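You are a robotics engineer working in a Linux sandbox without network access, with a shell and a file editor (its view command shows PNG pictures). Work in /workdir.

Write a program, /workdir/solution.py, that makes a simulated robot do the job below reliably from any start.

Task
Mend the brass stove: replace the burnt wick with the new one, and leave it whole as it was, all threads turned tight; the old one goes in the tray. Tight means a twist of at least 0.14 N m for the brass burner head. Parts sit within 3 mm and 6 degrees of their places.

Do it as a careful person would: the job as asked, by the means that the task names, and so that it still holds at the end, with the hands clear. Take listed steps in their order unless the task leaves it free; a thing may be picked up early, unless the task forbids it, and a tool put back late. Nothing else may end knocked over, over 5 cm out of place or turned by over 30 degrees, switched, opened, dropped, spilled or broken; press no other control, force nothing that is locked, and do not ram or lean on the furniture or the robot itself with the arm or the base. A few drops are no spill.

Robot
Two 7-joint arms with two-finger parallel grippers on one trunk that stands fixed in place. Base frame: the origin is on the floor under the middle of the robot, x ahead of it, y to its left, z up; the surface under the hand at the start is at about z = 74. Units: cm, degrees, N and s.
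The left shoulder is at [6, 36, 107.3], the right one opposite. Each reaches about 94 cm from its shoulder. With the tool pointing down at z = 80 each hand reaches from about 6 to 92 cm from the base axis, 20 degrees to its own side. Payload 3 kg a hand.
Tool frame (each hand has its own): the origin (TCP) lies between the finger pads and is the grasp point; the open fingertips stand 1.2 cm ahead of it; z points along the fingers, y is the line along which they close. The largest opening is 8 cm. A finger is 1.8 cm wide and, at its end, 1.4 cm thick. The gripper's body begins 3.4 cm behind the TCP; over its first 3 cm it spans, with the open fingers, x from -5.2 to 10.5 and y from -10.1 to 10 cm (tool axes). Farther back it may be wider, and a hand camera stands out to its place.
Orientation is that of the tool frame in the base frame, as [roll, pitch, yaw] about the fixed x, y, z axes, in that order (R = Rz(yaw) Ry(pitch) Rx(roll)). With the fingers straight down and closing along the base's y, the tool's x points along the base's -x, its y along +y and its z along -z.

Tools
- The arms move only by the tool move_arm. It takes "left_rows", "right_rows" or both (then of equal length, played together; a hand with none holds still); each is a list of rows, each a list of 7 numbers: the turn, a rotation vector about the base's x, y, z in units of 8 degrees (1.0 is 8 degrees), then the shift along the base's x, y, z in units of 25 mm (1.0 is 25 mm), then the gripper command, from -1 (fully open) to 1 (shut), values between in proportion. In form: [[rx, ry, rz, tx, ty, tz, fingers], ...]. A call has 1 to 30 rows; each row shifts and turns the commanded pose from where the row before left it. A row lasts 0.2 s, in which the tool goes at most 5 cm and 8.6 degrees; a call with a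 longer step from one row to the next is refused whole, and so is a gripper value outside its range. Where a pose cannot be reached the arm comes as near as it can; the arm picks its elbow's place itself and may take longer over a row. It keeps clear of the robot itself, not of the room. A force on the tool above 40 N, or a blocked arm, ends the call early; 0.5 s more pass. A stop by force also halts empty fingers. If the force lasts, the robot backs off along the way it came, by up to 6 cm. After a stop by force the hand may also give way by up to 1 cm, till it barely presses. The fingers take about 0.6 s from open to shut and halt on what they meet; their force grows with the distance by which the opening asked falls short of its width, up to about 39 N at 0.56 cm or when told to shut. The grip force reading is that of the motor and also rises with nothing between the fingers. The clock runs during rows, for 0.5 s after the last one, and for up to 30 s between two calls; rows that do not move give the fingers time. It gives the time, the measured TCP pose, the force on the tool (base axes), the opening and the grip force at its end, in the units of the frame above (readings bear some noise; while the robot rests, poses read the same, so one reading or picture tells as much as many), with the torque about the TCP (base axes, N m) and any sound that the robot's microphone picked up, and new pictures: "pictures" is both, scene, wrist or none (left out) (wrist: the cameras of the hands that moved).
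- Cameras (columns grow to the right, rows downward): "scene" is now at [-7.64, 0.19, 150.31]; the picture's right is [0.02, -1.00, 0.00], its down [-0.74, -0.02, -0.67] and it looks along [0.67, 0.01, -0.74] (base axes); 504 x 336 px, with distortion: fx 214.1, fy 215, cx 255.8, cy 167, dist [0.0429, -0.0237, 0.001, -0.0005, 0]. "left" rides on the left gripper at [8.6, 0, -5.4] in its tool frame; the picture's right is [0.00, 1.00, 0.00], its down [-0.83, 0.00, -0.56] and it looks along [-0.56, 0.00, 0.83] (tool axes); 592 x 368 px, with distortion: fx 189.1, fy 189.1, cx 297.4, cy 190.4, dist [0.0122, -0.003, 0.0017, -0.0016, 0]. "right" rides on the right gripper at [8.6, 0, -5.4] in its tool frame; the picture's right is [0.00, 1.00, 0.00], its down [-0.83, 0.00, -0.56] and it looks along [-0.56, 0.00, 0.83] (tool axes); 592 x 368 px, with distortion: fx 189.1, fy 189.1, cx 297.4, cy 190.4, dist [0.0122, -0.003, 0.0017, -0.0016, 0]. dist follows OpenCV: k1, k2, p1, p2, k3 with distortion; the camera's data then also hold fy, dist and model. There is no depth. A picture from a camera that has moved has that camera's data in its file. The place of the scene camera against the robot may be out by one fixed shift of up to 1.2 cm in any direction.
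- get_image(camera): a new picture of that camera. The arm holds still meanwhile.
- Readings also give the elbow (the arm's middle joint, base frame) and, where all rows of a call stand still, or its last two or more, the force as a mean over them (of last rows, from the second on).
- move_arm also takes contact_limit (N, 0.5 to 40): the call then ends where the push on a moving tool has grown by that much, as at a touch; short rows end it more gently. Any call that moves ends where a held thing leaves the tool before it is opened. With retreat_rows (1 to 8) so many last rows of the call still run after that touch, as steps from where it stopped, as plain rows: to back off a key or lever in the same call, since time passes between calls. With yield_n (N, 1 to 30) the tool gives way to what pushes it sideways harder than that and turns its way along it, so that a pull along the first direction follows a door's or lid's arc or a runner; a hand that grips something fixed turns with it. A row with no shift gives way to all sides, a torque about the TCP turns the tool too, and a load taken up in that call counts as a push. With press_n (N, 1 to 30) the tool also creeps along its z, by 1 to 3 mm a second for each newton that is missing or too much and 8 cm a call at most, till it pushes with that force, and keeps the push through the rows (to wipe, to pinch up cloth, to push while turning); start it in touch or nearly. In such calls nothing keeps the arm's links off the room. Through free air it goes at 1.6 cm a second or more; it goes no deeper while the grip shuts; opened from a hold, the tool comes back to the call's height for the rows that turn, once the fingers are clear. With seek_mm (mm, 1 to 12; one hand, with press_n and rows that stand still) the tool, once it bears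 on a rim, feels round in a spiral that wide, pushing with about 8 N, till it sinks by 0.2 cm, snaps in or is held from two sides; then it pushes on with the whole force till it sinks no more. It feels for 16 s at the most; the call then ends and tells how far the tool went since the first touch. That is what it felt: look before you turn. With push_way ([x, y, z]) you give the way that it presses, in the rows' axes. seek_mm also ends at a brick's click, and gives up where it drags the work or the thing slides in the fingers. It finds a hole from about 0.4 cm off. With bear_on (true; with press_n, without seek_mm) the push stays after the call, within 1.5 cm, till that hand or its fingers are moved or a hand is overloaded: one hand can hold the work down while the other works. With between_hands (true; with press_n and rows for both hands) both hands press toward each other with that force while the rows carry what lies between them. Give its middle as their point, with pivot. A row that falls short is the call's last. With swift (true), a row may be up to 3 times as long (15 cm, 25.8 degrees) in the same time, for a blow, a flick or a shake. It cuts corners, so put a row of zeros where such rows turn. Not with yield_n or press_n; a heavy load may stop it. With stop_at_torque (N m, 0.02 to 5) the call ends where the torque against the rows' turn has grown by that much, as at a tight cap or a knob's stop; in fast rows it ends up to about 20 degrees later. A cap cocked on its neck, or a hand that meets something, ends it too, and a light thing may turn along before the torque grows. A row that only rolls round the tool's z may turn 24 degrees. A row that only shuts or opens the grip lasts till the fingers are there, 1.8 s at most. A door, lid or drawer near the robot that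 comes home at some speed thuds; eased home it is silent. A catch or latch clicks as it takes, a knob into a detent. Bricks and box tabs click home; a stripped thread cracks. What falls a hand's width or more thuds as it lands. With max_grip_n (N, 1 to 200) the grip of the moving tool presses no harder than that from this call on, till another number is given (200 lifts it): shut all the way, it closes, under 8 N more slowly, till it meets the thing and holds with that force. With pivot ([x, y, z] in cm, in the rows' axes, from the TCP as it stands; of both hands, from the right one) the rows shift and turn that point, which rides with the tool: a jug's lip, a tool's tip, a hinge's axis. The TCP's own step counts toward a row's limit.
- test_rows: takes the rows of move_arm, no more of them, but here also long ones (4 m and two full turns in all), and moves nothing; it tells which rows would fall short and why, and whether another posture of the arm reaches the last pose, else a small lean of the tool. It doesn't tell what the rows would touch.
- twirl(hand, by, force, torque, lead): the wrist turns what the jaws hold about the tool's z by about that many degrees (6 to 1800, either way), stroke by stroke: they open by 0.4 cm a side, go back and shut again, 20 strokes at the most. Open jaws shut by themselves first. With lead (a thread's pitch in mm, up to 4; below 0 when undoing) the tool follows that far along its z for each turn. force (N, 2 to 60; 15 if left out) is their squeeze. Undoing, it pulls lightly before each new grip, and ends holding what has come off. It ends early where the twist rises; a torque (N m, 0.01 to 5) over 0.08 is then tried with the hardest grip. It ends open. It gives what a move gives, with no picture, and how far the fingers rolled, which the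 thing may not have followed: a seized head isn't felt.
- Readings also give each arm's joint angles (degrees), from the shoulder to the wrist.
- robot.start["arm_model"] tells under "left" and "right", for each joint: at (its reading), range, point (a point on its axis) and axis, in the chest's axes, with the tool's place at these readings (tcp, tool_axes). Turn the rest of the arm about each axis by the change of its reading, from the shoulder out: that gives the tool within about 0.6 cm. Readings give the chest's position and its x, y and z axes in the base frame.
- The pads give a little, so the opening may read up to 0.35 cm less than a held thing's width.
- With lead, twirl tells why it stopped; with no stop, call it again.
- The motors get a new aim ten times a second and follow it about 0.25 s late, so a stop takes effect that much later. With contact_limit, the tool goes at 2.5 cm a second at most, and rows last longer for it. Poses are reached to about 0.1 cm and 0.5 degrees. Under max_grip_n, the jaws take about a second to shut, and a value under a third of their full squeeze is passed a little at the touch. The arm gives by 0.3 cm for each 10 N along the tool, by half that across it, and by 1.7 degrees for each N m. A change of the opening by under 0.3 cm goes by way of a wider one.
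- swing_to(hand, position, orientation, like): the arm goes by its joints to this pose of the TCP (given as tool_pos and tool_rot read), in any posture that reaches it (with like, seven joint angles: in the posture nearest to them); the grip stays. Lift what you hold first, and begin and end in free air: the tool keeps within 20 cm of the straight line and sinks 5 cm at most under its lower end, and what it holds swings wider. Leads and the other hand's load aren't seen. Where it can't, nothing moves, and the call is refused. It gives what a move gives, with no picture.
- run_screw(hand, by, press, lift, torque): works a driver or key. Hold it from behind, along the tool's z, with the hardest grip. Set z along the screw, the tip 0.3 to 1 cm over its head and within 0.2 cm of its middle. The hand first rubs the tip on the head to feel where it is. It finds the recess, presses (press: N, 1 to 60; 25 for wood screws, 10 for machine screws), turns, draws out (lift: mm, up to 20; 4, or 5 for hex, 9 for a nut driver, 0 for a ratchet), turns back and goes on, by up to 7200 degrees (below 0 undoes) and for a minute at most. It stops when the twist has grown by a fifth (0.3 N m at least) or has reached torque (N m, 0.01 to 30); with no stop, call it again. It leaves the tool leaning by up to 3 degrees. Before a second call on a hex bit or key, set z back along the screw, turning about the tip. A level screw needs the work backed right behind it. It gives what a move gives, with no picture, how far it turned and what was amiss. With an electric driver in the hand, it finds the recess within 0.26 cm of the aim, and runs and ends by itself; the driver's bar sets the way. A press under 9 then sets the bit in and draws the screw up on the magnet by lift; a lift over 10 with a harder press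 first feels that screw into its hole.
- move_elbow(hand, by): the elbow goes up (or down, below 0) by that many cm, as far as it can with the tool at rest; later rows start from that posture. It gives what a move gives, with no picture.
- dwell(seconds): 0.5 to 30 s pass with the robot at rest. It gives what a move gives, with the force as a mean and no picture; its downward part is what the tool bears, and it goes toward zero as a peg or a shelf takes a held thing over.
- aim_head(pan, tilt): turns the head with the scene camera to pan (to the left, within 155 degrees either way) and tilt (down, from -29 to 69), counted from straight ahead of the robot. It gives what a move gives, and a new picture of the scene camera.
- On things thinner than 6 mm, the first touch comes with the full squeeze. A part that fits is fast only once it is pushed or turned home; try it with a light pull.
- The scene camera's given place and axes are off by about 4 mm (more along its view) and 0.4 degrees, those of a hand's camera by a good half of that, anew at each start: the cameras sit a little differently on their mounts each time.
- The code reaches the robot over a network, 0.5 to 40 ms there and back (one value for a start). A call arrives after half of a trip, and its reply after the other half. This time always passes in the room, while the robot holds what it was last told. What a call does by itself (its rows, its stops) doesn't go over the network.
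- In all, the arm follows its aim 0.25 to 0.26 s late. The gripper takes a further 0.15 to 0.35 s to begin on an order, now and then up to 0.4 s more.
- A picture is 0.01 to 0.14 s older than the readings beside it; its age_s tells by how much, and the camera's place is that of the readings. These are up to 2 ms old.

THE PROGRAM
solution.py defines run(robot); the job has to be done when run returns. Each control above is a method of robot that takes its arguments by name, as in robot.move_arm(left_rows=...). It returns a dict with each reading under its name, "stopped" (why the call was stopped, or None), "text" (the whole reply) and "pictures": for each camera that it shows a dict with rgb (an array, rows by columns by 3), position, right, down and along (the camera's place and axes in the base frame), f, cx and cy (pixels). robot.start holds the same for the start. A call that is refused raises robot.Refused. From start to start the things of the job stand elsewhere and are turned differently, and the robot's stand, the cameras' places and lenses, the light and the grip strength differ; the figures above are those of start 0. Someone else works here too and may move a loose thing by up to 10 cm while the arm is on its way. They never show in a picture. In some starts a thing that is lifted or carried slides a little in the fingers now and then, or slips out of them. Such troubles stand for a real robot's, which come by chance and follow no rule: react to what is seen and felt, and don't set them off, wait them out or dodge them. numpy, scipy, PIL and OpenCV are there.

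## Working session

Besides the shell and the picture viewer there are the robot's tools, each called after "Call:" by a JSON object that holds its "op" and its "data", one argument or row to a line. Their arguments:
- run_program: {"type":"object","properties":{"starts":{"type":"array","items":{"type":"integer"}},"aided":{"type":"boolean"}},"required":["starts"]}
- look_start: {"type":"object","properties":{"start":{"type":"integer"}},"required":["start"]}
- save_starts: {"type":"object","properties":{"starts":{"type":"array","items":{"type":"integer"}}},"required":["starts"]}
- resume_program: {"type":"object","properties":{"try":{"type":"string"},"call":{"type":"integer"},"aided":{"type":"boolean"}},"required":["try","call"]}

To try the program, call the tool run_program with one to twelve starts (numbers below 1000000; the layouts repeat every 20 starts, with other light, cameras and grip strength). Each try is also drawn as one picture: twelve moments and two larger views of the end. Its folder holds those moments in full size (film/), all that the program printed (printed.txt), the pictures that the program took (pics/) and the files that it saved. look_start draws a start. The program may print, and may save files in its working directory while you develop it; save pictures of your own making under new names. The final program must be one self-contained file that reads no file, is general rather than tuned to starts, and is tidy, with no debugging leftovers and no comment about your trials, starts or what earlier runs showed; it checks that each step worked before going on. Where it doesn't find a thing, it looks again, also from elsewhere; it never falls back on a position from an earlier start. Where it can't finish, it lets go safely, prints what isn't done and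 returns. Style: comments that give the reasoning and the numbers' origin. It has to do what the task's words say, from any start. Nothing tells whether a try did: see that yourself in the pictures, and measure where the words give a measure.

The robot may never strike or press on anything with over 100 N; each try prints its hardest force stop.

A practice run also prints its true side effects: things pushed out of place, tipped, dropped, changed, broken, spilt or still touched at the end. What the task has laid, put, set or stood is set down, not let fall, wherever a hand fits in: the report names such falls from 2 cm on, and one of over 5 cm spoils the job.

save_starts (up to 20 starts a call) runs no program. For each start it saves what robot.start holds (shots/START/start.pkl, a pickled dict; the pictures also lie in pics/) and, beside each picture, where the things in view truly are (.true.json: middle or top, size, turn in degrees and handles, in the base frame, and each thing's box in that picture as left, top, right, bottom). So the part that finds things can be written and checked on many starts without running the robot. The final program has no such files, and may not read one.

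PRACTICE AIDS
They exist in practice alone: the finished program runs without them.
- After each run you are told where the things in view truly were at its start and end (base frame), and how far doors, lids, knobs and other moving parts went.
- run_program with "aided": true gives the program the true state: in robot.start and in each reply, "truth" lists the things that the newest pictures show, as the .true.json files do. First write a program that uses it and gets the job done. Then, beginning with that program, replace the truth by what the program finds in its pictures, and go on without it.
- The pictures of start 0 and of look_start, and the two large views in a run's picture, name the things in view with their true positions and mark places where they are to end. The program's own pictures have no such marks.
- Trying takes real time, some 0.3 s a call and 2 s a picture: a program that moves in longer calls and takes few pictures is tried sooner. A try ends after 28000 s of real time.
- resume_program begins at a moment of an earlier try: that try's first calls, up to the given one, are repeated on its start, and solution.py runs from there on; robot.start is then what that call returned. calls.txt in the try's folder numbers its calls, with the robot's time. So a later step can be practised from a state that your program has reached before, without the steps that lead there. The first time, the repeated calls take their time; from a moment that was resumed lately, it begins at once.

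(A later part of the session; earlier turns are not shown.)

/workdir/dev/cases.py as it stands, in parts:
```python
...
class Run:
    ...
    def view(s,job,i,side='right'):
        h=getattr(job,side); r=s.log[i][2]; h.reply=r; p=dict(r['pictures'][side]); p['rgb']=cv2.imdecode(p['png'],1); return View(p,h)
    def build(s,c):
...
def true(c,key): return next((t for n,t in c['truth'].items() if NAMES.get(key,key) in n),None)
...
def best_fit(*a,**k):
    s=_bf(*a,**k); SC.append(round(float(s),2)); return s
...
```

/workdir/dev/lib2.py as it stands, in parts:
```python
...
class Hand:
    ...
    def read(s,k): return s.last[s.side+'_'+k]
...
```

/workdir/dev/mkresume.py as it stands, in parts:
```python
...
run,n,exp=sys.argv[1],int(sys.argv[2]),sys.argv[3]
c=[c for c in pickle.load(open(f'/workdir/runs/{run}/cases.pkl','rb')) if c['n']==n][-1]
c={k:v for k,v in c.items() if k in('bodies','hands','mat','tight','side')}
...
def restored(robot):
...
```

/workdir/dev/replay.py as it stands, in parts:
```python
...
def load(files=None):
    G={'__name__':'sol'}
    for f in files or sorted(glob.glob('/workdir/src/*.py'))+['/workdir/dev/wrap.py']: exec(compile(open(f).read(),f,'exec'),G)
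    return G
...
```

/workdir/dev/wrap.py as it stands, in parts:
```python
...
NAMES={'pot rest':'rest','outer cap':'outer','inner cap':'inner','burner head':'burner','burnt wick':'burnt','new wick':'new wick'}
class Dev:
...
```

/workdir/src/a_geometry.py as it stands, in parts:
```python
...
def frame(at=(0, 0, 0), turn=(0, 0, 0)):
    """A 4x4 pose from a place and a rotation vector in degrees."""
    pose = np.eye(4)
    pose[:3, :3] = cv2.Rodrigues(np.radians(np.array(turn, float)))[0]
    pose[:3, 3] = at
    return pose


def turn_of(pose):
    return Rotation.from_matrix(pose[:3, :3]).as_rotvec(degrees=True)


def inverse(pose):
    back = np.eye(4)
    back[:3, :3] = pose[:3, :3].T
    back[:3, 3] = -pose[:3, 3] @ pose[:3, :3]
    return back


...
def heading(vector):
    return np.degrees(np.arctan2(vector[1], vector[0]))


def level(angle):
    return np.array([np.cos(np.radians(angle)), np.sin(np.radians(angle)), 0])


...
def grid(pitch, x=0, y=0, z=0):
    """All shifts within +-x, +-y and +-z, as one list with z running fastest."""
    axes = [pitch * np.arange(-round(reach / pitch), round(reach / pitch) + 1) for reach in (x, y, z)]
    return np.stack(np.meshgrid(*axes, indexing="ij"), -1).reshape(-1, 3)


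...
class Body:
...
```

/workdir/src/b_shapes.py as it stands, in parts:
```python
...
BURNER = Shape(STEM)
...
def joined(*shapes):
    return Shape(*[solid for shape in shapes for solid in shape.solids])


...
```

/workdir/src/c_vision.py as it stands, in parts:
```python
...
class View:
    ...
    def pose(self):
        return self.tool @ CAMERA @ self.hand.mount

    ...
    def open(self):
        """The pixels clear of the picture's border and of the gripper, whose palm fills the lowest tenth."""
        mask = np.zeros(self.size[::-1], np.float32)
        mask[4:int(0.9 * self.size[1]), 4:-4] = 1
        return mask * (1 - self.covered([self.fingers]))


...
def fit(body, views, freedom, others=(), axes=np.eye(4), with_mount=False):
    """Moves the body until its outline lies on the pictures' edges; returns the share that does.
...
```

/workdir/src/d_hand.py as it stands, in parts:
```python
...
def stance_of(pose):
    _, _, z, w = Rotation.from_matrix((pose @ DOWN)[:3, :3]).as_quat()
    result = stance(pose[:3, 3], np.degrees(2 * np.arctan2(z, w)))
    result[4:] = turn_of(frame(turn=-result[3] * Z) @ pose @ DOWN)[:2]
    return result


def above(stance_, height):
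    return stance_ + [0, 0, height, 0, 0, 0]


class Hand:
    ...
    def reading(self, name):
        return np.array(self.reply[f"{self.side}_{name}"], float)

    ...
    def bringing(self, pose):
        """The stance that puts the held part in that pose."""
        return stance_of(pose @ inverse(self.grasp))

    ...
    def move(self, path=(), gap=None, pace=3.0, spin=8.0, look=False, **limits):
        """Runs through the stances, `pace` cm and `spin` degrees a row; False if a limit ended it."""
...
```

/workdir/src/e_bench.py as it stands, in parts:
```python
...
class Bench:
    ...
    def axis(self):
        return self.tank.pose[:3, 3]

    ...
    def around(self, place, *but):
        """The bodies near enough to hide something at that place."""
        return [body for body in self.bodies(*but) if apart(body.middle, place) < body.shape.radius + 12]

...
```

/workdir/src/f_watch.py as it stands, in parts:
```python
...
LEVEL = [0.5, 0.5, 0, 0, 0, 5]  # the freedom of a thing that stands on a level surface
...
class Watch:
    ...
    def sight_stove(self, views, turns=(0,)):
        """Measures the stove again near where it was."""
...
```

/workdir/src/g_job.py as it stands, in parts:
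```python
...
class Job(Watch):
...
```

```bash
cd /workdir && cut -c1-170 runs/015_start2/printed.txt
```

```text
down cmd [ 0.   0.  -0.4] err [ 0.09  0.13  0.19 -0.    0.1  -0.1 ] [20.2 33.3 11.6 92.2 -7.8 55.6 34. ]
down cmd [ 0.   0.  -0.8] err [-0.01  0.08  0.18 -0.    0.1  -0.1 ] [20.2 33.5 11.5 92.6 -7.8 55.1 34.1]
down cmd [ 0.   0.  -1.2] err [0.03 0.13 0.18 0.   0.   0.  ] [20.3 33.9 11.5 92.5 -7.9 54.7 34.1]
down cmd [ 0.   0.  -1.6] err [ 0.06  0.02  0.25 -0.    0.1  -0.1 ] [20.2 34.1 11.4 92.7 -8.  54.3 34. ]
down cmd [ 0.  0. -2.] err [ 0.05 -0.01  0.26 -0.    0.1  -0.1 ] [20.3 34.4 11.3 92.8 -8.  53.9 34.1]
down cmd [ 0.   0.  -2.4] err [ 0.06  0.08  0.24 -0.    0.1  -0.1 ] [20.3 34.8 11.3 92.9 -8.1 53.5 34.1]
down cmd [ 0.   0.  -2.8] err [ 0.05  0.11  0.2  -0.    0.1  -0.1 ] [20.4 35.2 11.2 92.9 -8.2 53.  34.2]
down cmd [ 0.   0.  -3.2] err [ 0.05  0.04  0.32 -0.    0.1  -0.1 ] [20.4 35.4 11.2 93.  -8.2 52.7 34.2]
still cmd [ 0.   0.  -3.2] err [ 0.05  0.04  0.34 -0.    0.1  -0.1 ] [20.4 35.4 11.2 93.  -8.2 52.7 34.2]
still cmd [ 0.   0.  -3.2] err [ 0.05  0.04  0.34 -0.    0.1  -0.1 ] [20.4 35.4 11.2 93.  -8.2 52.7 34.2]
x cmd [ 0.03  0.   -3.2 ] err [ 0.01  0.05  0.22 -0.    0.1  -0.1 ] [20.4 35.5 11.2 93.1 -8.2 52.6 34.2]
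x cmd [ 0.06  0.   -3.2 ] err [-0.02  0.05  0.24 -0.    0.1  -0.1 ] [20.4 35.4 11.2 93.1 -8.2 52.6 34.2]
x cmd [ 0.09  0.   -3.2 ] err [ 0.07  0.07  0.22 -0.    0.1  -0.  ] [20.4 35.6 11.2 92.8 -8.2 52.7 34.2]
x cmd [ 0.12  0.   -3.2 ] err [ 0.04  0.08  0.24 -0.    0.1  -0.1 ] [20.4 35.6 11.2 92.8 -8.3 52.7 34.2]
x cmd [ 0.15  0.   -3.2 ] err [ 0.01  0.07  0.24 -0.    0.1  -0.1 ] [20.4 35.6 11.2 92.8 -8.3 52.7 34.2]
x cmd [ 0.18  0.   -3.2 ] err [ 0.06  0.08  0.2  -0.    0.1  -0.1 ] [20.4 35.8 11.1 92.5 -8.3 52.8 34.2]
x cmd [ 0.21  0.   -3.2 ] err [ 0.03  0.08  0.22 -0.    0.1  -0.1 ] [20.4 35.8 11.1 92.5 -8.3 52.8 34.2]
x cmd [ 0.24  0.   -3.2 ] err [-0.    0.08  0.22 -0.    0.1  -0.1 ] [20.4 35.8 11.1 92.5 -8.3 52.8 34.2]
y cmd [ 0.24  0.03 -3.2 ] err [ 0.11  0.07  0.21 -0.    0.1  -0.1 ] [20.4 35.9 11.1 92.2 -8.3 53.  34.1]
y cmd [ 0.24  0.06 -3.2 ] err [ 0.11  0.04  0.23 -0.    0.1  -0.1 ] [20.4 35.9 11.1 92.2 -8.3 53.  34.1]
y cmd [ 0.24  0.09 -3.2 ] err [ 0.09  0.11  0.22 -0.    0.1  -0.1 ] [20.5 36.  11.1 92.1 -8.3 53.  34.2]
y cmd [ 0.24  0.12 -3.2 ] err [ 0.08  0.08  0.21 -0.    0.1  -0.1 ] [20.5 36.  11.1 92.1 -8.3 53.  34.2]
y cmd [ 0.24  0.15 -3.2 ] err [ 0.08  0.05  0.22 -0.    0.1  -0.1 ] [20.5 36.  11.1 92.1 -8.3 53.  34.2]
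y cmd [ 0.24  0.18 -3.2 ] err [ 0.08  0.02  0.21 -0.    0.1  -0.1 ] [20.5 36.  11.1 92.1 -8.3 53.  34.2]
y cmd [ 0.24  0.21 -3.2 ] err [ 0.07  0.08  0.23 -0.    0.1  -0.1 ] [20.6 36.1 11.1 92.  -8.3 53.1 34.3]
y cmd [ 0.24  0.24 -3.2 ] err [ 0.07  0.05  0.22 -0.    0.1  -0.1 ] [20.6 36.1 11.1 92.  -8.3 53.1 34.3]
-xy cmd [ 0.21  0.21 -3.2 ] err [ 0.1   0.08  0.22 -0.    0.1  -0.1 ] [20.6 36.1 11.1 92.  -8.3 53.1 34.3]
-xy cmd [ 0.18  0.18 -3.2 ] err [ 0.08  0.02  0.23 -0.    0.1  -0.1 ] [20.5 35.8 11.1 92.4 -8.3 52.8 34.2]
-xy cmd [ 0.15  0.15 -3.2 ] err [ 0.1   0.08  0.31 -0.    0.1  -0.1 ] [20.5 35.8 11.1 92.3 -8.3 53.  34.3]
-xy cmd [ 0.12  0.12 -3.2 ] err [ 0.09  0.11  0.24 -0.    0.1  -0.1 ] [20.5 35.8 11.1 92.5 -8.3 52.8 34.3]
-xy cmd [ 0.09  0.09 -3.2 ] err [ 0.11  0.13  0.21 -0.    0.1  -0.1 ] [20.5 35.8 11.1 92.5 -8.3 52.8 34.3]
-xy cmd [ 0.06  0.06 -3.2 ] err [ 0.14  0.16  0.22 -0.    0.1  -0.1 ] [20.5 35.8 11.1 92.5 -8.3 52.8 34.3]
up cmd [ 0.06  0.06 -1.2 ] err [ 0.13  0.15  0.24 -0.    0.1  -0.1 ] [20.4 34.1 11.4 92.  -7.9 54.9 34. ]
dn cmd [ 0.06  0.06 -2.2 ] err [ 0.13  0.16  0.27 -0.    0.1  -0.1 ] [20.5 34.9 11.2 92.3 -8.  53.9 34.1]
dn slow cmd [ 0.06  0.06 -3.2 ] err [ 0.05  0.03  0.2  -0.    0.1  -0.1 ] [20.5 35.6 11.1 92.8 -8.2 52.7 34.2]
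up cmd [ 0.06  0.06 -1.2 ] err [ 0.05  0.14  0.23 -0.   -0.   -0.1 ] [20.5 34.1 11.3 92.2 -7.8 54.9 34. ]
dn cmd [ 0.06  0.06 -2.2 ] err [ 0.07  0.13  0.29 -0.    0.1  -0.1 ] [20.5 34.8 11.1 92.4 -8.  53.8 34.1]
dn slow cmd [ 0.06  0.06 -3.2 ] err [ 0.07  0.07  0.25 -0.    0.1  -0.  ] [20.6 35.6 11.  92.7 -8.1 52.8 34.2]
up cmd [ 0.06  0.06 -1.2 ] err [0.   0.05 0.21 0.   0.   0.  ] [20.5 33.9 11.2 92.5 -7.7 54.7 34. ]
dn cmd [ 0.06  0.06 -2.2 ] err [ 0.09  0.07  0.29 -0.    0.1  -0.1 ] [20.6 34.8 11.1 92.5 -7.9 53.8 34. ]
dn slow cmd [ 0.06  0.06 -3.2 ] err [-0.02  0.05  0.24 -0.    0.1  -0.1 ] [20.7 35.5 10.9 93.  -8.1 52.7 34.2]
```

```bash
cd /workdir && cat > /tmp/u2.py <<'E'
exec(open('/workdir/dev/cases.py').read())
R=Run(sys.argv[1]); job=Job(R); h=job.right; cmd=h.pose
for i,(n,k,r) in enumerate(R.log):
    if n!='move_arm' or isinstance(r,str) or 'right_rows' not in k: continue
    rows=np.array(k['right_rows'])
    for row in rows:
        p=cmd[:3,3]+row[3:6]*2.5; cmd=frame(turn=row[:3]*8)@cmd; cmd[:3,3]=p
    h.reply=r
    if int(sys.argv[2])<=i<=int(sys.argv[3]): print(i,len(rows),rows[:,3:6].sum(0)*2.5,'at',stance_of(h.pose)[:4].round(),'err',h.pose[:3,3]-cmd[:3,3],turn_of(h.pose@inverse(cmd)),{a:b for a,b in k.items() if a not in('right_rows','pictures')},(r['stopped'] or '')[-110:])
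    if r['stopped'] or 'press_n' in k: cmd=h.pose
E
python /tmp/u2.py 013_start4 0 70 | cut -c1-250
```

```text
3 13 [-9.54 25.17 -1.41] at [ 48.  -8. 108.  -0.] err [0.08 0.09 0.05] [-0.  -0.1 -0.1] {} 
5 9 [ 5.43 -4.04 -9.6 ] at [ 53. -12.  98.   0.] err [ 0.07 -0.01 -0.02] [-0.   0.2  0.1] {} 
7 14 [ 1.72 -2.05  0.  ] at [ 55. -14.  98.  80.] err [ 0.09  0.04 -0.03] [-0.02 -0.1   0.1 ] {} 
9 14 [2.31 1.33 0.  ] at [ 58. -13.  98. 160.] err [ 0.14 -0.02 -0.03] [-0.22 -0.03  0.1 ] {} 
11 7 [-4.77  1.73  4.64] at [ 53. -11. 103. 160.] err [0.09 0.01 0.01] [-0.23 -0.13 -0.1 ] {} 
13 14 [ 3.4   2.28 -4.99] at [56. -9. 98. 80.] err [0.13 0.03 0.06] [ 0.1  -0.02 -0.1 ] {} 
15 14 [ 2.78 -3.31  0.  ] at [ 59. -12.  98.  -0.] err [0.1 0.  0.1] [-0.26 -0.1  -0.05] {} 
17 10 [-13.9    0.     1.06] at [ 45. -12.  99.   0.] err [ 0.08 -0.02  0.05] [0.09 0.1  0.14] {} 
19 9 [ 8.51 14.03  1.38] at [ 53.   2. 100.  -0.] err [0.05 0.04 0.03] [-0.  -0.1 -0.2] {} 
21 15 [  2.1 -24.1   0. ] at [ 56. -22. 100.  90.] err [ 0.13 -0.06  0.05] [-0.   -0.09 -0.07] {} 
23 14 [2.07 1.74 0.  ] at [ 58. -20. 100. 170.] err [0.14 0.02 0.07] [-0.09  0.02  0.07] {} 
25 25 [ -4.17 -27.64   0.  ] at [ 54. -48. 100.  -0.] err [ 0.21 -0.08  0.1 ] [-0.19  0.1  -0.13] {} 
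27 14 [ -4.94  14.66 -17.48] at [ 49. -33.  83. -30.] err [ 0.21 -0.01  0.03] [0.13 0.04 0.17] {} 
29 14 [-0.38  2.13  0.  ] at [ 48. -31.  83.  50.] err [ 0.2  -0.1   0.05] [-0.06 -0.07 -0.17] {} 
31 14 [-2.17  0.    0.  ] at [ 46. -31.  83. 130.] err [ 0.14 -0.13  0.02] [ 0.06 -0.07 -0.07] {} 
33 3 [0.   0.   8.08] at [ 46. -31.  91. 130.] err [ 0.06 -0.13 -0.01] [ 0.2  -0.08 -0.05] {} 
34 22 [11.73 19.21  4.75] at [ 58. -12.  95.   0.] err [ 0.23 -0.09  0.  ] [-0.1  -0.    0.12] {} 
35 3 [-0.18  0.13 -4.5 ] at [ 58. -12.  91.   0.] err [ 0.14 -0.06  0.07] [-0.2   0.1   0.07] {'contact_limit': 5} 
36 1 [0. 0. 0.] at [ 58. -12.  91.   0.] err [ 0.16 -0.12  0.03] [-0.2  -0.    0.07] {'max_grip_n': 200} 
37 1 [0. 0. 0.] at [ 58. -12.  91.   0.] err [ 0.16 -0.12  0.03] [-0.2  -0.    0.07] {} 
38 4 [0.  0.  2.4] at [ 58. -12.  93.   0.] err [ 0.2  -0.1  -0.02] [-0.2  -0.    0.07] {} 
40 25 [ -0.11 -52.03  -3.48] at [ 58. -64.  90.  -0.] err [ 0.26 -0.18  0.  ] [-0.1  -0.1  -0.33] {} 
41 4 [-0.04  0.09 -1.48] at [ 58. -64.  88.   0.] err [ 0.18 -0.13 -0.02] [ 0.   -0.2  -0.29] {'contact_limit': 3} 
42 10 [ 0.   0.  -1.5] at [ 58. -64.  87.   0.] err [ 0.33 -0.1   0.53] [-0.1  -0.2  -0.19] {'contact_limit': 3} l changed by as much as was asked; the commanded pose now lies on the row's line, as far along as the tool got
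43 1 [0. 0. 0.] at [ 58. -64.  87.   0.] err [-0.08  0.03  0.01] [-0.   0.  -0.1] {} 
44 4 [0.  0.  4.5] at [ 58. -64.  92.   0.] err [-0.06  0.01 -0.09] [0. 0. 0.] {} 
46 22 [-2.05 51.91  0.87] at [ 55. -12.  93.   0.] err [-0.11 -0.08  0.06] [-0.   0.3  0.1] {} 
47 3 [ 0.05  0.08 -4.55] at [ 56. -12.  88.   0.] err [-0.15 -0.04  0.06] [-0.2  0.2  0.2] {'contact_limit': 5} 
48 1 [0. 0. 0.] at [ 56. -12.  88.   0.] err [-0.15 -0.06  0.05] [-0.2  0.2  0.2] {'max_grip_n': 25} 
49 1 [0. 0. 0.] at [ 56. -12.  88.   0.] err [-0.15 -0.06  0.05] [-0.2  0.2  0.2] {} 
50 4 [0.  0.  2.4] at [ 56. -12.  91.   0.] err [-0.08 -0.04  0.09] [-0.2  0.2  0.2] {} 
52 17 [ -0.08 -24.   -12.31] at [ 55. -36.  78.   0.] err [-0.16 -0.03  0.08] [-0.2  0.2  0.2] {} 
53 4 [-0.01 -0.04 -1.51] at [ 55. -36.  77.   0.] err [-0.09 -0.01  0.06] [0.2 0.1 0.3] {'contact_limit': 3} 
54 10 [ 0.   0.  -1.5] at [ 55. -36.  76.   0.] err [-0.09 -0.02  0.56] [0.2 0.1 0.3] {'contact_limit': 3} l changed by as much as was asked; the commanded pose now lies on the row's line, as far along as the tool got
55 1 [0. 0. 0.] at [ 55. -36.  76.   0.] err [-0.01  0.    0.  ] [0. 0. 0.] {} 
56 4 [0.  0.  4.5] at [ 55. -36.  80.   0.] err [ 0.03 -0.01  0.01] [0. 0. 0.] {} 
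58 1 [0.   0.   1.38] at [ 56. -36.  82.   0.] err [0.05 0.   0.01] [0. 0. 0.] {} 
59 13 [ 0.03 23.99 11.  ] at [ 55. -12.  93.  -0.] err [-0.03 -0.04 -0.03] [ 0.   0.1 -0.2] {} 
60 3 [ 0.04  0.01 -4.47] at [ 55. -12.  88.  -0.] err [-0.03 -0.01  0.06] [ 0.   0.2 -0.4] {'contact_limit': 5} 
61 1 [0. 0. 0.] at [ 55. -12.  88.  -0.] err [-0.03 -0.02  0.05] [ 0.   0.2 -0.3] {'max_grip_n': 25} 
62 1 [0. 0. 0.] at [ 55. -12.  88.  -0.] err [-0.03 -0.02  0.05] [ 0.   0.2 -0.3] {} 
63 4 [0.  0.  2.4] at [ 56. -12.  91.  -0.] err [0.02 0.   0.08] [-0.1  0.2 -0.3] {} 
65 17 [ -0.01 -31.98 -12.23] at [ 56. -44.  78.  -0.] err [ 0.01 -0.02 -0.01] [-0.1  0.2 -0.3] {} 
66 6 [-0.89 -0.02 -2.  ] at [ 55. -44.  76.   0.] err [ 0.05 -0.04  0.03] [-0.15  0.2  -0.08] {'contact_limit': 3} 
67 7 [ 0.  0. -1.] at [ 55. -44.  76.   0.] err [ 0.05 -0.04  0.62] [-0.15  0.1  -0.08] {'contact_limit': 3} l changed by as much as was asked; the commanded pose now lies on the row's line, as far along as the tool got
68 1 [0. 0. 0.] at [ 55. -44.  76.   0.] err [0. 0. 0.] [0. 0. 0.] {} 
69 4 [0.  0.  4.5] at [ 55. -44.  81.   0.] err [-0.12  0.03 -0.04] [-0.   0.1  0. ] {} 
70 1 [0.   0.   0.87] at [ 55. -44.  81.   0.] err [-0.02 -0.01 -0.06] [0. 0. 0.] {} 
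```

```bash
cd /workdir && cat > /tmp/u3.py <<'E'
exec(open('/workdir/dev/cases.py').read())
import glob,os,collections
out=collections.defaultdict(list)
for run in sorted(os.path.basename(p) for p in glob.glob('/workdir/runs/013*')):
    R=Run(run); seen=collections.Counter()
    for c in R.cases:
        if c['name']!='sight_stove' or c['n']<20: continue
        job,a=R.build(c); b=job.bench; t=true(c,'tank')
        if t is None: continue
        views=a[0]; tr=(np.array(t['centre'])+0.83*level(t['yaw']+90))[:2]
        stage=(job.hand.load.name if job.hand.load else 'empty%d'%len(views))+' '+''.join(p.name[0] for p in b.parts if p.seated)+('T' if b.tight else '')
        seen[stage]+=1
        if seen[stage]>2: continue
        core,parts=job.core(); others=b.around(b.axis,b.tank,*parts)
        best_fit(core,[core.pose@frame(turn=k*Z) for k in c['kw'].get('turns',(0,))][2:5] or [core.pose],views,grid(0.15,0.9,0.9),LEVEL,others)
        e=[core.pose[:2,3]-tr]
        def refit(shape,occ,fr):
            x=Body(shape,core.pose); fit(x,views,[fr,fr,0,0,0,0],others+[Body(p.shape,core.pose) for p in occ]); e.append(x.pose[:2,3]-tr)
        refit(joined(BURNER,*[p.shape for p in parts]),[],0.05)
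        hd=[p for p in parts if p is b.head]; wk=[p for p in parts if p is not b.head]
        refit(joined(BURNER,*[p.shape for p in hd]),wk,0.05)
        refit(joined(BURNER,*[p.shape for p in hd]),wk,0.02)
        out[stage].append(np.array(e))
for s,v in out.items():
    v=np.array(v); print(s.ljust(22),len(v),' | '.join('%s rms %s'%(v[:,k].mean(0),np.sqrt((v[:,k]**2).mean(0))) for k in range(v.shape[1])))
E
OMP_NUM_THREADS=1 python /tmp/u3.py
```

```text
empty1 poibbT          5 [-0.02  0.03] rms [0.02 0.03] | [-0.02  0.02] rms [0.02 0.02] | [-0.02  0.02] rms [0.02 0.02] | [-0.02  0.02] rms [0.02 0.03]
empty1 oibbT           5 [-0.04  0.02] rms [0.04 0.03] | [-0.04  0.03] rms [0.05 0.03] | [-0.04  0.02] rms [0.04 0.03] | [-0.04  0.02] rms [0.04 0.03]
empty1 ibbT            5 [-0.04  0.  ] rms [0.04 0.02] | [-0.03  0.  ] rms [0.03 0.02] | [-0.03  0.  ] rms [0.03 0.02] | [-0.03  0.  ] rms [0.03 0.02]
empty1 bbT             5 [-0.02 -0.01] rms [0.03 0.02] | [-0.02 -0.03] rms [0.02 0.03] | [-0.01 -0.03] rms [0.02 0.04] | [-0.02 -0.03] rms [0.02 0.03]
empty1 bb              10 [-0.07  0.02] rms [0.08 0.04] | [-0.06  0.05] rms [0.07 0.05] | [-0.07  0.04] rms [0.08 0.05] | [-0.07  0.03] rms [0.08 0.04]
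empty1 b               5 [-0.03  0.02] rms [0.05 0.05] | [-0.03  0.03] rms [0.05 0.06] | [-0.05  0.02] rms [0.07 0.06] | [-0.04  0.02] rms [0.06 0.06]
new wick               10 [-0.07 -0.06] rms [0.07 0.06] | [-0.07 -0.05] rms [0.07 0.06] | [-0.07 -0.05] rms [0.07 0.06] | [-0.07 -0.05] rms [0.07 0.06]
empty2 n               5 [-0.05  0.02] rms [0.06 0.03] | [-0.05  0.05] rms [0.08 0.05] | [-0.03  0.02] rms [0.04 0.02] | [-0.03  0.02] rms [0.04 0.02]
burner head n          5 [-0.13  0.02] rms [0.14 0.03] | [-0.14  0.04] rms [0.15 0.04] | [-0.16  0.02] rms [0.17 0.03] | [-0.15  0.02] rms [0.15 0.03]
empty1 bn              10 [-0.12 -0.01] rms [0.12 0.05] | [-0.14  0.01] rms [0.15 0.07] | [-0.15 -0.  ] rms [0.16 0.06] | [-0.13 -0.01] rms [0.14 0.05]
inner cap bnT          7 [-0.09 -0.01] rms [0.1  0.05] | [-0.07 -0.  ] rms [0.08 0.05] | [-0.07 -0.  ] rms [0.08 0.04] | [-0.09 -0.  ] rms [0.09 0.04]
empty2 ibnT            5 [-0.05 -0.01] rms [0.07 0.03] | [-0.04 -0.  ] rms [0.06 0.04] | [-0.04 -0.  ] rms [0.05 0.02] | [-0.04 -0.  ] rms [0.06 0.03]
outer cap ibnT         5 [-0.06 -0.02] rms [0.08 0.04] | [-0.04 -0.01] rms [0.07 0.04] | [-0.04 -0.01] rms [0.06 0.03] | [-0.06 -0.01] rms [0.07 0.03]
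empty2 oibnT           5 [-0.06 -0.01] rms [0.07 0.04] | [-0.05  0.  ] rms [0.07 0.04] | [-0.05  0.  ] rms [0.06 0.03] | [-0.06 -0.  ] rms [0.06 0.03]
pot rest oibnT         5 [-0.05 -0.03] rms [0.06 0.06] | [-0.03 -0.04] rms [0.05 0.08] | [-0.04 -0.05] rms [0.05 0.08] | [-0.04 -0.03] rms [0.05 0.06]
empty2 poibnT          5 [-0.06  0.01] rms [0.07 0.02] | [-0.05  0.02] rms [0.07 0.03] | [-0.06  0.02] rms [0.06 0.03] | [-0.06  0.02] rms [0.06 0.03]
empty7 b               2 [-0.03 -0.02] rms [0.03 0.02] | [-0.08 -0.04] rms [0.08 0.04] | [-0.06 -0.02] rms [0.06 0.02] | [-0.05 -0.02] rms [0.05 0.02]
empty7 poibbT          1 [-0.03  0.01] rms [0.03 0.01] | [-0.01  0.02] rms [0.01 0.02] | [-0.02  0.02] rms [0.02 0.02] | [-0.02  0.01] rms [0.02 0.01]
```

```bash
cd /workdir && sed -i "s/if c\['n'\]==n\]\[-1\]/if c['n']==n][0]/" dev/mkresume.py && cat > dev/x3.py <<'E'


def run(robot):
    global DEV
    DEV=Dev(robot); DEV.loud=False
    job=restored(DEV); b=job.bench; h=job.hand; part=h.load
    def goal_(): return h.bringing(b.tank.pose@frame(turn=-heading(b.tank.pose[:3,0])*Z))
    def half():
        h.aim[:3]+=0.5*(h.pose[:3,3]-h.aim[:3])
    def hover(off):
        h.move([above(h.aim,goal_()[2]+part.entry+1.2-h.aim[2])],pace=1)
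        h.move([above(goal_(),part.entry+1.2)],look=True); job.sight_stove([h.view()])
        t=DEV.true('tank'); w=DEV.true(NAMES[part.name])
        es=(b.axis-np.array(t['centre'])-0.83*level(t['yaw']+90))[:2]; ew=part.middle-w['centre']
        print('   stove',b.axis[:2],'err',es,'part err',ew,'tilt',w['tilt'])
        g=goal_()+[*off,0,0,0,0]
        for k in (0.9,0.6,0.3):
            half(); h.move([above(g,part.entry+k)],pace=0.5)
        half()
        return g
    def now(): return (stance_of(h.pose)-goal_())[:3]
    offs=[(0,0),(0.1,0),(-0.1,0),(0,0.1),(0,-0.1),(0.2,0),(-0.2,0),(0,0.2),(0,-0.2)]
    for limit in (3,6):
        for off in offs:
            g=hover(off); out=[now()]
            for k in range(4):
                z=h.aim[2]
                if h.move([above(g if k==0 else h.aim,g[2]+1.0-(g if k==0 else h.aim)[2])],pace=0.16,contact_limit=limit): out.append(now()); break
                out.append(now())
            print(limit,off,*out,'IN' if out[-1][2]<1.5 else 'no')
        if limit==3: h.move(max_grip_n=200); h.move(); print('opening',h.opening,h.reading('finger_force'))
    hover((0,0))
E
python dev/mkresume.py 013_start2 203 x3.py && python -c "import solution"
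```

```text
(no output)
```

Call:
{"op": "resume_program", "data": {
  "try": "013_start2",
  "call": 203,
  "aided": true
}}

```text
start 2: the program ran to its end; ended at 581 s after 135 calls; force stops 0; side effects: ps wick is still touched; picture: runs/016_start2/film.png
truly, at the start (base frame, cm): new wick middle [62.3, -18.6, 75.8], turned -56.0 degrees; drilled outer cap middle [65.5, -2.0, 87.9], turned -90.0 degrees; three legged pot rest middle [65.6, -2.0, 84.6], turned -90.0 degrees; brass burner head middle [65.5, -2.0, 86.2], turned -90.0 degrees; burnt wick middle [65.5, -2.0, 82.6], turned -90.0 degrees; scrap tray top [64.7, 21.0, 74.4], turned -100.0 degrees; tray middle [64.7, 21.0, 75.3], turned -100.0 degrees; brass stove tank middle [64.7, -2.0, 80.1], turned -90.0 degrees; brass stove project board middle [64.5, -4.0, 75.0], turned -90.0 degrees; red lead middle [83.4, 21.0, 74.3]; grey lead middle [83.4, 35.0, 74.2]
truly, at the end (base frame, cm): new wick middle [65.4, -1.9, 86.2], turned -56.0 degrees; small inner cap middle [67.0, -34.0, 75.1], turned -77.0 degrees; drilled outer cap middle [68.0, -25.8, 75.4], turned -90.0 degrees; three legged pot rest middle [65.6, -53.8, 81.0], turned -90.0 degrees; brass burner head middle [75.4, -31.7, 75.8], turned 162.0 degrees; burnt wick middle [64.5, 20.7, 75.0], turned -93.0 degrees; scrap tray top [64.7, 21.0, 74.4], turned -100.0 degrees; brass stove tank middle [64.7, -1.9, 80.1], turned -83.0 degrees; brass stove project board middle [64.5, -4.0, 75.0], turned -90.0 degrees; tray middle [64.7, 21.0, 75.3], turned -100.0 degrees; red lead middle [83.4, 21.0, 74.3]; red plug middle [95.2, 24.0, 74.6], turned -90.0 degrees; grey lead middle [83.4, 35.0, 74.2]
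 0.03 -0.23] tilt 0
3 (-0.1, 0) [-0.07 -0.02  3.27] [-0.06 -0.02  1.  ] IN
   stove [65.71 -1.72] err [-0.01 -0.02] part err [ 0.05  0.04 -0.24] tilt 0
3 (0, 0.1) [ 0.02 -0.01  3.31] [0.04 0.07 1.03] IN
   stove [65.73 -1.72] err [ 0.   -0.02] part err [ 0.05 -0.05 -0.19] tilt 0
3 (0, -0.1) [ 0.02 -0.13  3.3 ] [-0.   -0.08  0.99] IN
   stove [65.68 -1.73] err [-0.04 -0.03] part err [ 0.01  0.02 -0.23] tilt 0
3 (0.2, 0) [ 0.16 -0.01  3.29] [ 0.14 -0.07  2.02] [ 0.13 -0.06  2.  ] [ 0.15 -0.05  2.  ] [ 0.14 -0.03  1.99] no
   stove [65.75 -1.71] err [-0.08 -0.01] part err [ 0.04  0.01 -0.24] tilt 0
3 (-0.2, 0) [-0.18  0.03  3.23] [-0.2  -0.04  2.05] [-0.24 -0.04  2.06] [-0.15 -0.03  1.95] [-0.2   0.02  1.37] IN
   stove [65.52 -1.68] err [-0.11  0.02] part err [-0.03  0.05 -0.3 ] tilt 1
3 (0, 0.2) [0.02 0.21 3.35] [0.08 0.16 2.08] [0.07 0.17 2.08] [-0.    0.12  2.01] [-0.    0.12  2.01] no
   stove [65.53 -1.7 ] err [-0.09 -0.  ] part err [-0.03  0.01 -0.25] tilt 0
3 (0, -0.2) [-0.02 -0.21  3.35] [-0.05 -0.17  2.05] [-0.   -0.12  2.02] [ 0.01 -0.12  2.02] [ 0.02 -0.13  2.02] no
opening 3.7 31.5
   stove [65.54 -1.7 ] err [-0.09  0.  ] part err [ 0.05 -0.04 -0.24] tilt 1
6 (0, 0) [-0.    0.07  3.31] [-0.09  0.04  1.07] IN
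   stove [65.53 -1.71] err [-0.09 -0.01] part err [ 0.03 -0.   -0.27] tilt 1
6 (0.1, 0) [0.05 0.02 3.26] [0.13 0.01 2.  ] [ 0.02 -0.01  0.93] IN
   stove [65.51 -1.69] err [-0.12  0.01] part err [ 0.01 -0.04 -0.25] tilt 0
6 (-0.1, 0) [-0.15 -0.02  3.34] [-0.07 -0.08  1.03] IN
   stove [65.42 -1.75] err [-0.1   0.05] part err [ 0.    0.01 -0.28] tilt 0
6 (0, 0.1) [0.08 0.13 3.34] [0.06 0.06 1.05] IN
   stove [65.42 -1.75] err [-0.11  0.05] part err [ 0.06  0.03 -0.24] tilt 0
6 (0, -0.1) [ 0.04 -0.12  3.39] [-0.07 -0.08  0.82] IN
   stove [65.43 -1.76] err [-0.09  0.04] part err [ 0.02  0.01 -0.23] tilt 0
6 (0.2, 0) [0.15 0.01 3.26] [0.15 0.05 2.01] [0.19 0.06 1.99] [0.18 0.06 1.97] [0.15 0.09 1.03] IN
   stove [65.48 -1.76] err [-0.04 -0.06] part err [-0.03 -0.05 -0.19] tilt 0
6 (-0.2, 0) [-0.2  -0.    3.28] [-0.13 -0.    1.99] [-0.16 -0.02  1.  ] IN
   stove [65.43 -1.74] err [-0.1  -0.04] part err [ 0.05 -0.03 -0.26] tilt 1
6 (0, 0.2) [-0.06  0.21  3.33] [-0.02  0.17  2.06] [-0.04  0.12  2.02] [-0.04  0.1   2.  ] [-0.03  0.12  2.  ] no
   stove [65.4  -1.76] err [-0.13 -0.06] part err [-0.03  0.02 -0.23] tilt 0
6 (0, -0.2) [-0.08 -0.16  3.35] [ 0.03 -0.1   1.04] IN
   stove [65.42 -1.8 ] err [-0.11 -0.01] part err [ 0.01 -0.04 -0.21] tilt 0
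```

```bash
cd /workdir && cut -c1-170 runs/016_start2/printed.txt
```

```text
   stove [65.7  -1.71] err [-0.02 -0.01] part err [-0.   -0.01 -0.18] tilt 0
3 (0, 0) [0.04 0.04 3.36] [0.05 0.11 0.9 ] IN
   stove [65.69 -1.73] err [-0.04 -0.03] part err [-0.01 -0.   -0.19] tilt 0
3 (0.1, 0) [ 0.11 -0.06  3.31] [ 0.09 -0.06  1.05] IN
   stove [65.69 -1.72] err [-0.03 -0.03] part err [ 0.05  0.03 -0.23] tilt 0
3 (-0.1, 0) [-0.07 -0.02  3.27] [-0.06 -0.02  1.  ] IN
   stove [65.71 -1.72] err [-0.01 -0.02] part err [ 0.05  0.04 -0.24] tilt 0
3 (0, 0.1) [ 0.02 -0.01  3.31] [0.04 0.07 1.03] IN
   stove [65.73 -1.72] err [ 0.   -0.02] part err [ 0.05 -0.05 -0.19] tilt 0
3 (0, -0.1) [ 0.02 -0.13  3.3 ] [-0.   -0.08  0.99] IN
   stove [65.68 -1.73] err [-0.04 -0.03] part err [ 0.01  0.02 -0.23] tilt 0
3 (0.2, 0) [ 0.16 -0.01  3.29] [ 0.14 -0.07  2.02] [ 0.13 -0.06  2.  ] [ 0.15 -0.05  2.  ] [ 0.14 -0.03  1.99] no
   stove [65.75 -1.71] err [-0.08 -0.01] part err [ 0.04  0.01 -0.24] tilt 0
3 (-0.2, 0) [-0.18  0.03  3.23] [-0.2  -0.04  2.05] [-0.24 -0.04  2.06] [-0.15 -0.03  1.95] [-0.2   0.02  1.37] IN
   stove [65.52 -1.68] err [-0.11  0.02] part err [-0.03  0.05 -0.3 ] tilt 1
3 (0, 0.2) [0.02 0.21 3.35] [0.08 0.16 2.08] [0.07 0.17 2.08] [-0.    0.12  2.01] [-0.    0.12  2.01] no
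   stove [65.53 -1.7 ] err [-0.09 -0.  ] part err [-0.03  0.01 -0.25] tilt 0
3 (0, -0.2) [-0.02 -0.21  3.35] [-0.05 -0.17  2.05] [-0.   -0.12  2.02] [ 0.01 -0.12  2.02] [ 0.02 -0.13  2.02] no
opening 3.7 31.5
   stove [65.54 -1.7 ] err [-0.09  0.  ] part err [ 0.05 -0.04 -0.24] tilt 1
6 (0, 0) [-0.    0.07  3.31] [-0.09  0.04  1.07] IN
   stove [65.53 -1.71] err [-0.09 -0.01] part err [ 0.03 -0.   -0.27] tilt 1
6 (0.1, 0) [0.05 0.02 3.26] [0.13 0.01 2.  ] [ 0.02 -0.01  0.93] IN
   stove [65.51 -1.69] err [-0.12  0.01] part err [ 0.01 -0.04 -0.25] tilt 0
6 (-0.1, 0) [-0.15 -0.02  3.34] [-0.07 -0.08  1.03] IN
   stove [65.42 -1.75] err [-0.1   0.05] part err [ 0.    0.01 -0.28] tilt 0
6 (0, 0.1) [0.08 0.13 3.34] [0.06 0.06 1.05] IN
   stove [65.42 -1.75] err [-0.11  0.05] part err [ 0.06  0.03 -0.24] tilt 0
6 (0, -0.1) [ 0.04 -0.12  3.39] [-0.07 -0.08  0.82] IN
   stove [65.43 -1.76] err [-0.09  0.04] part err [ 0.02  0.01 -0.23] tilt 0
6 (0.2, 0) [0.15 0.01 3.26] [0.15 0.05 2.01] [0.19 0.06 1.99] [0.18 0.06 1.97] [0.15 0.09 1.03] IN
   stove [65.48 -1.76] err [-0.04 -0.06] part err [-0.03 -0.05 -0.19] tilt 0
6 (-0.2, 0) [-0.2  -0.    3.28] [-0.13 -0.    1.99] [-0.16 -0.02  1.  ] IN
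   stove [65.43 -1.74] err [-0.1  -0.04] part err [ 0.05 -0.03 -0.26] tilt 1
6 (0, 0.2) [-0.06  0.21  3.33] [-0.02  0.17  2.06] [-0.04  0.12  2.02] [-0.04  0.1   2.  ] [-0.03  0.12  2.  ] no
   stove [65.4  -1.76] err [-0.13 -0.06] part err [-0.03  0.02 -0.23] tilt 0
6 (0, -0.2) [-0.08 -0.16  3.35] [ 0.03 -0.1   1.04] IN
   stove [65.42 -1.8 ] err [-0.11 -0.01] part err [ 0.01 -0.04 -0.21] tilt 0
```

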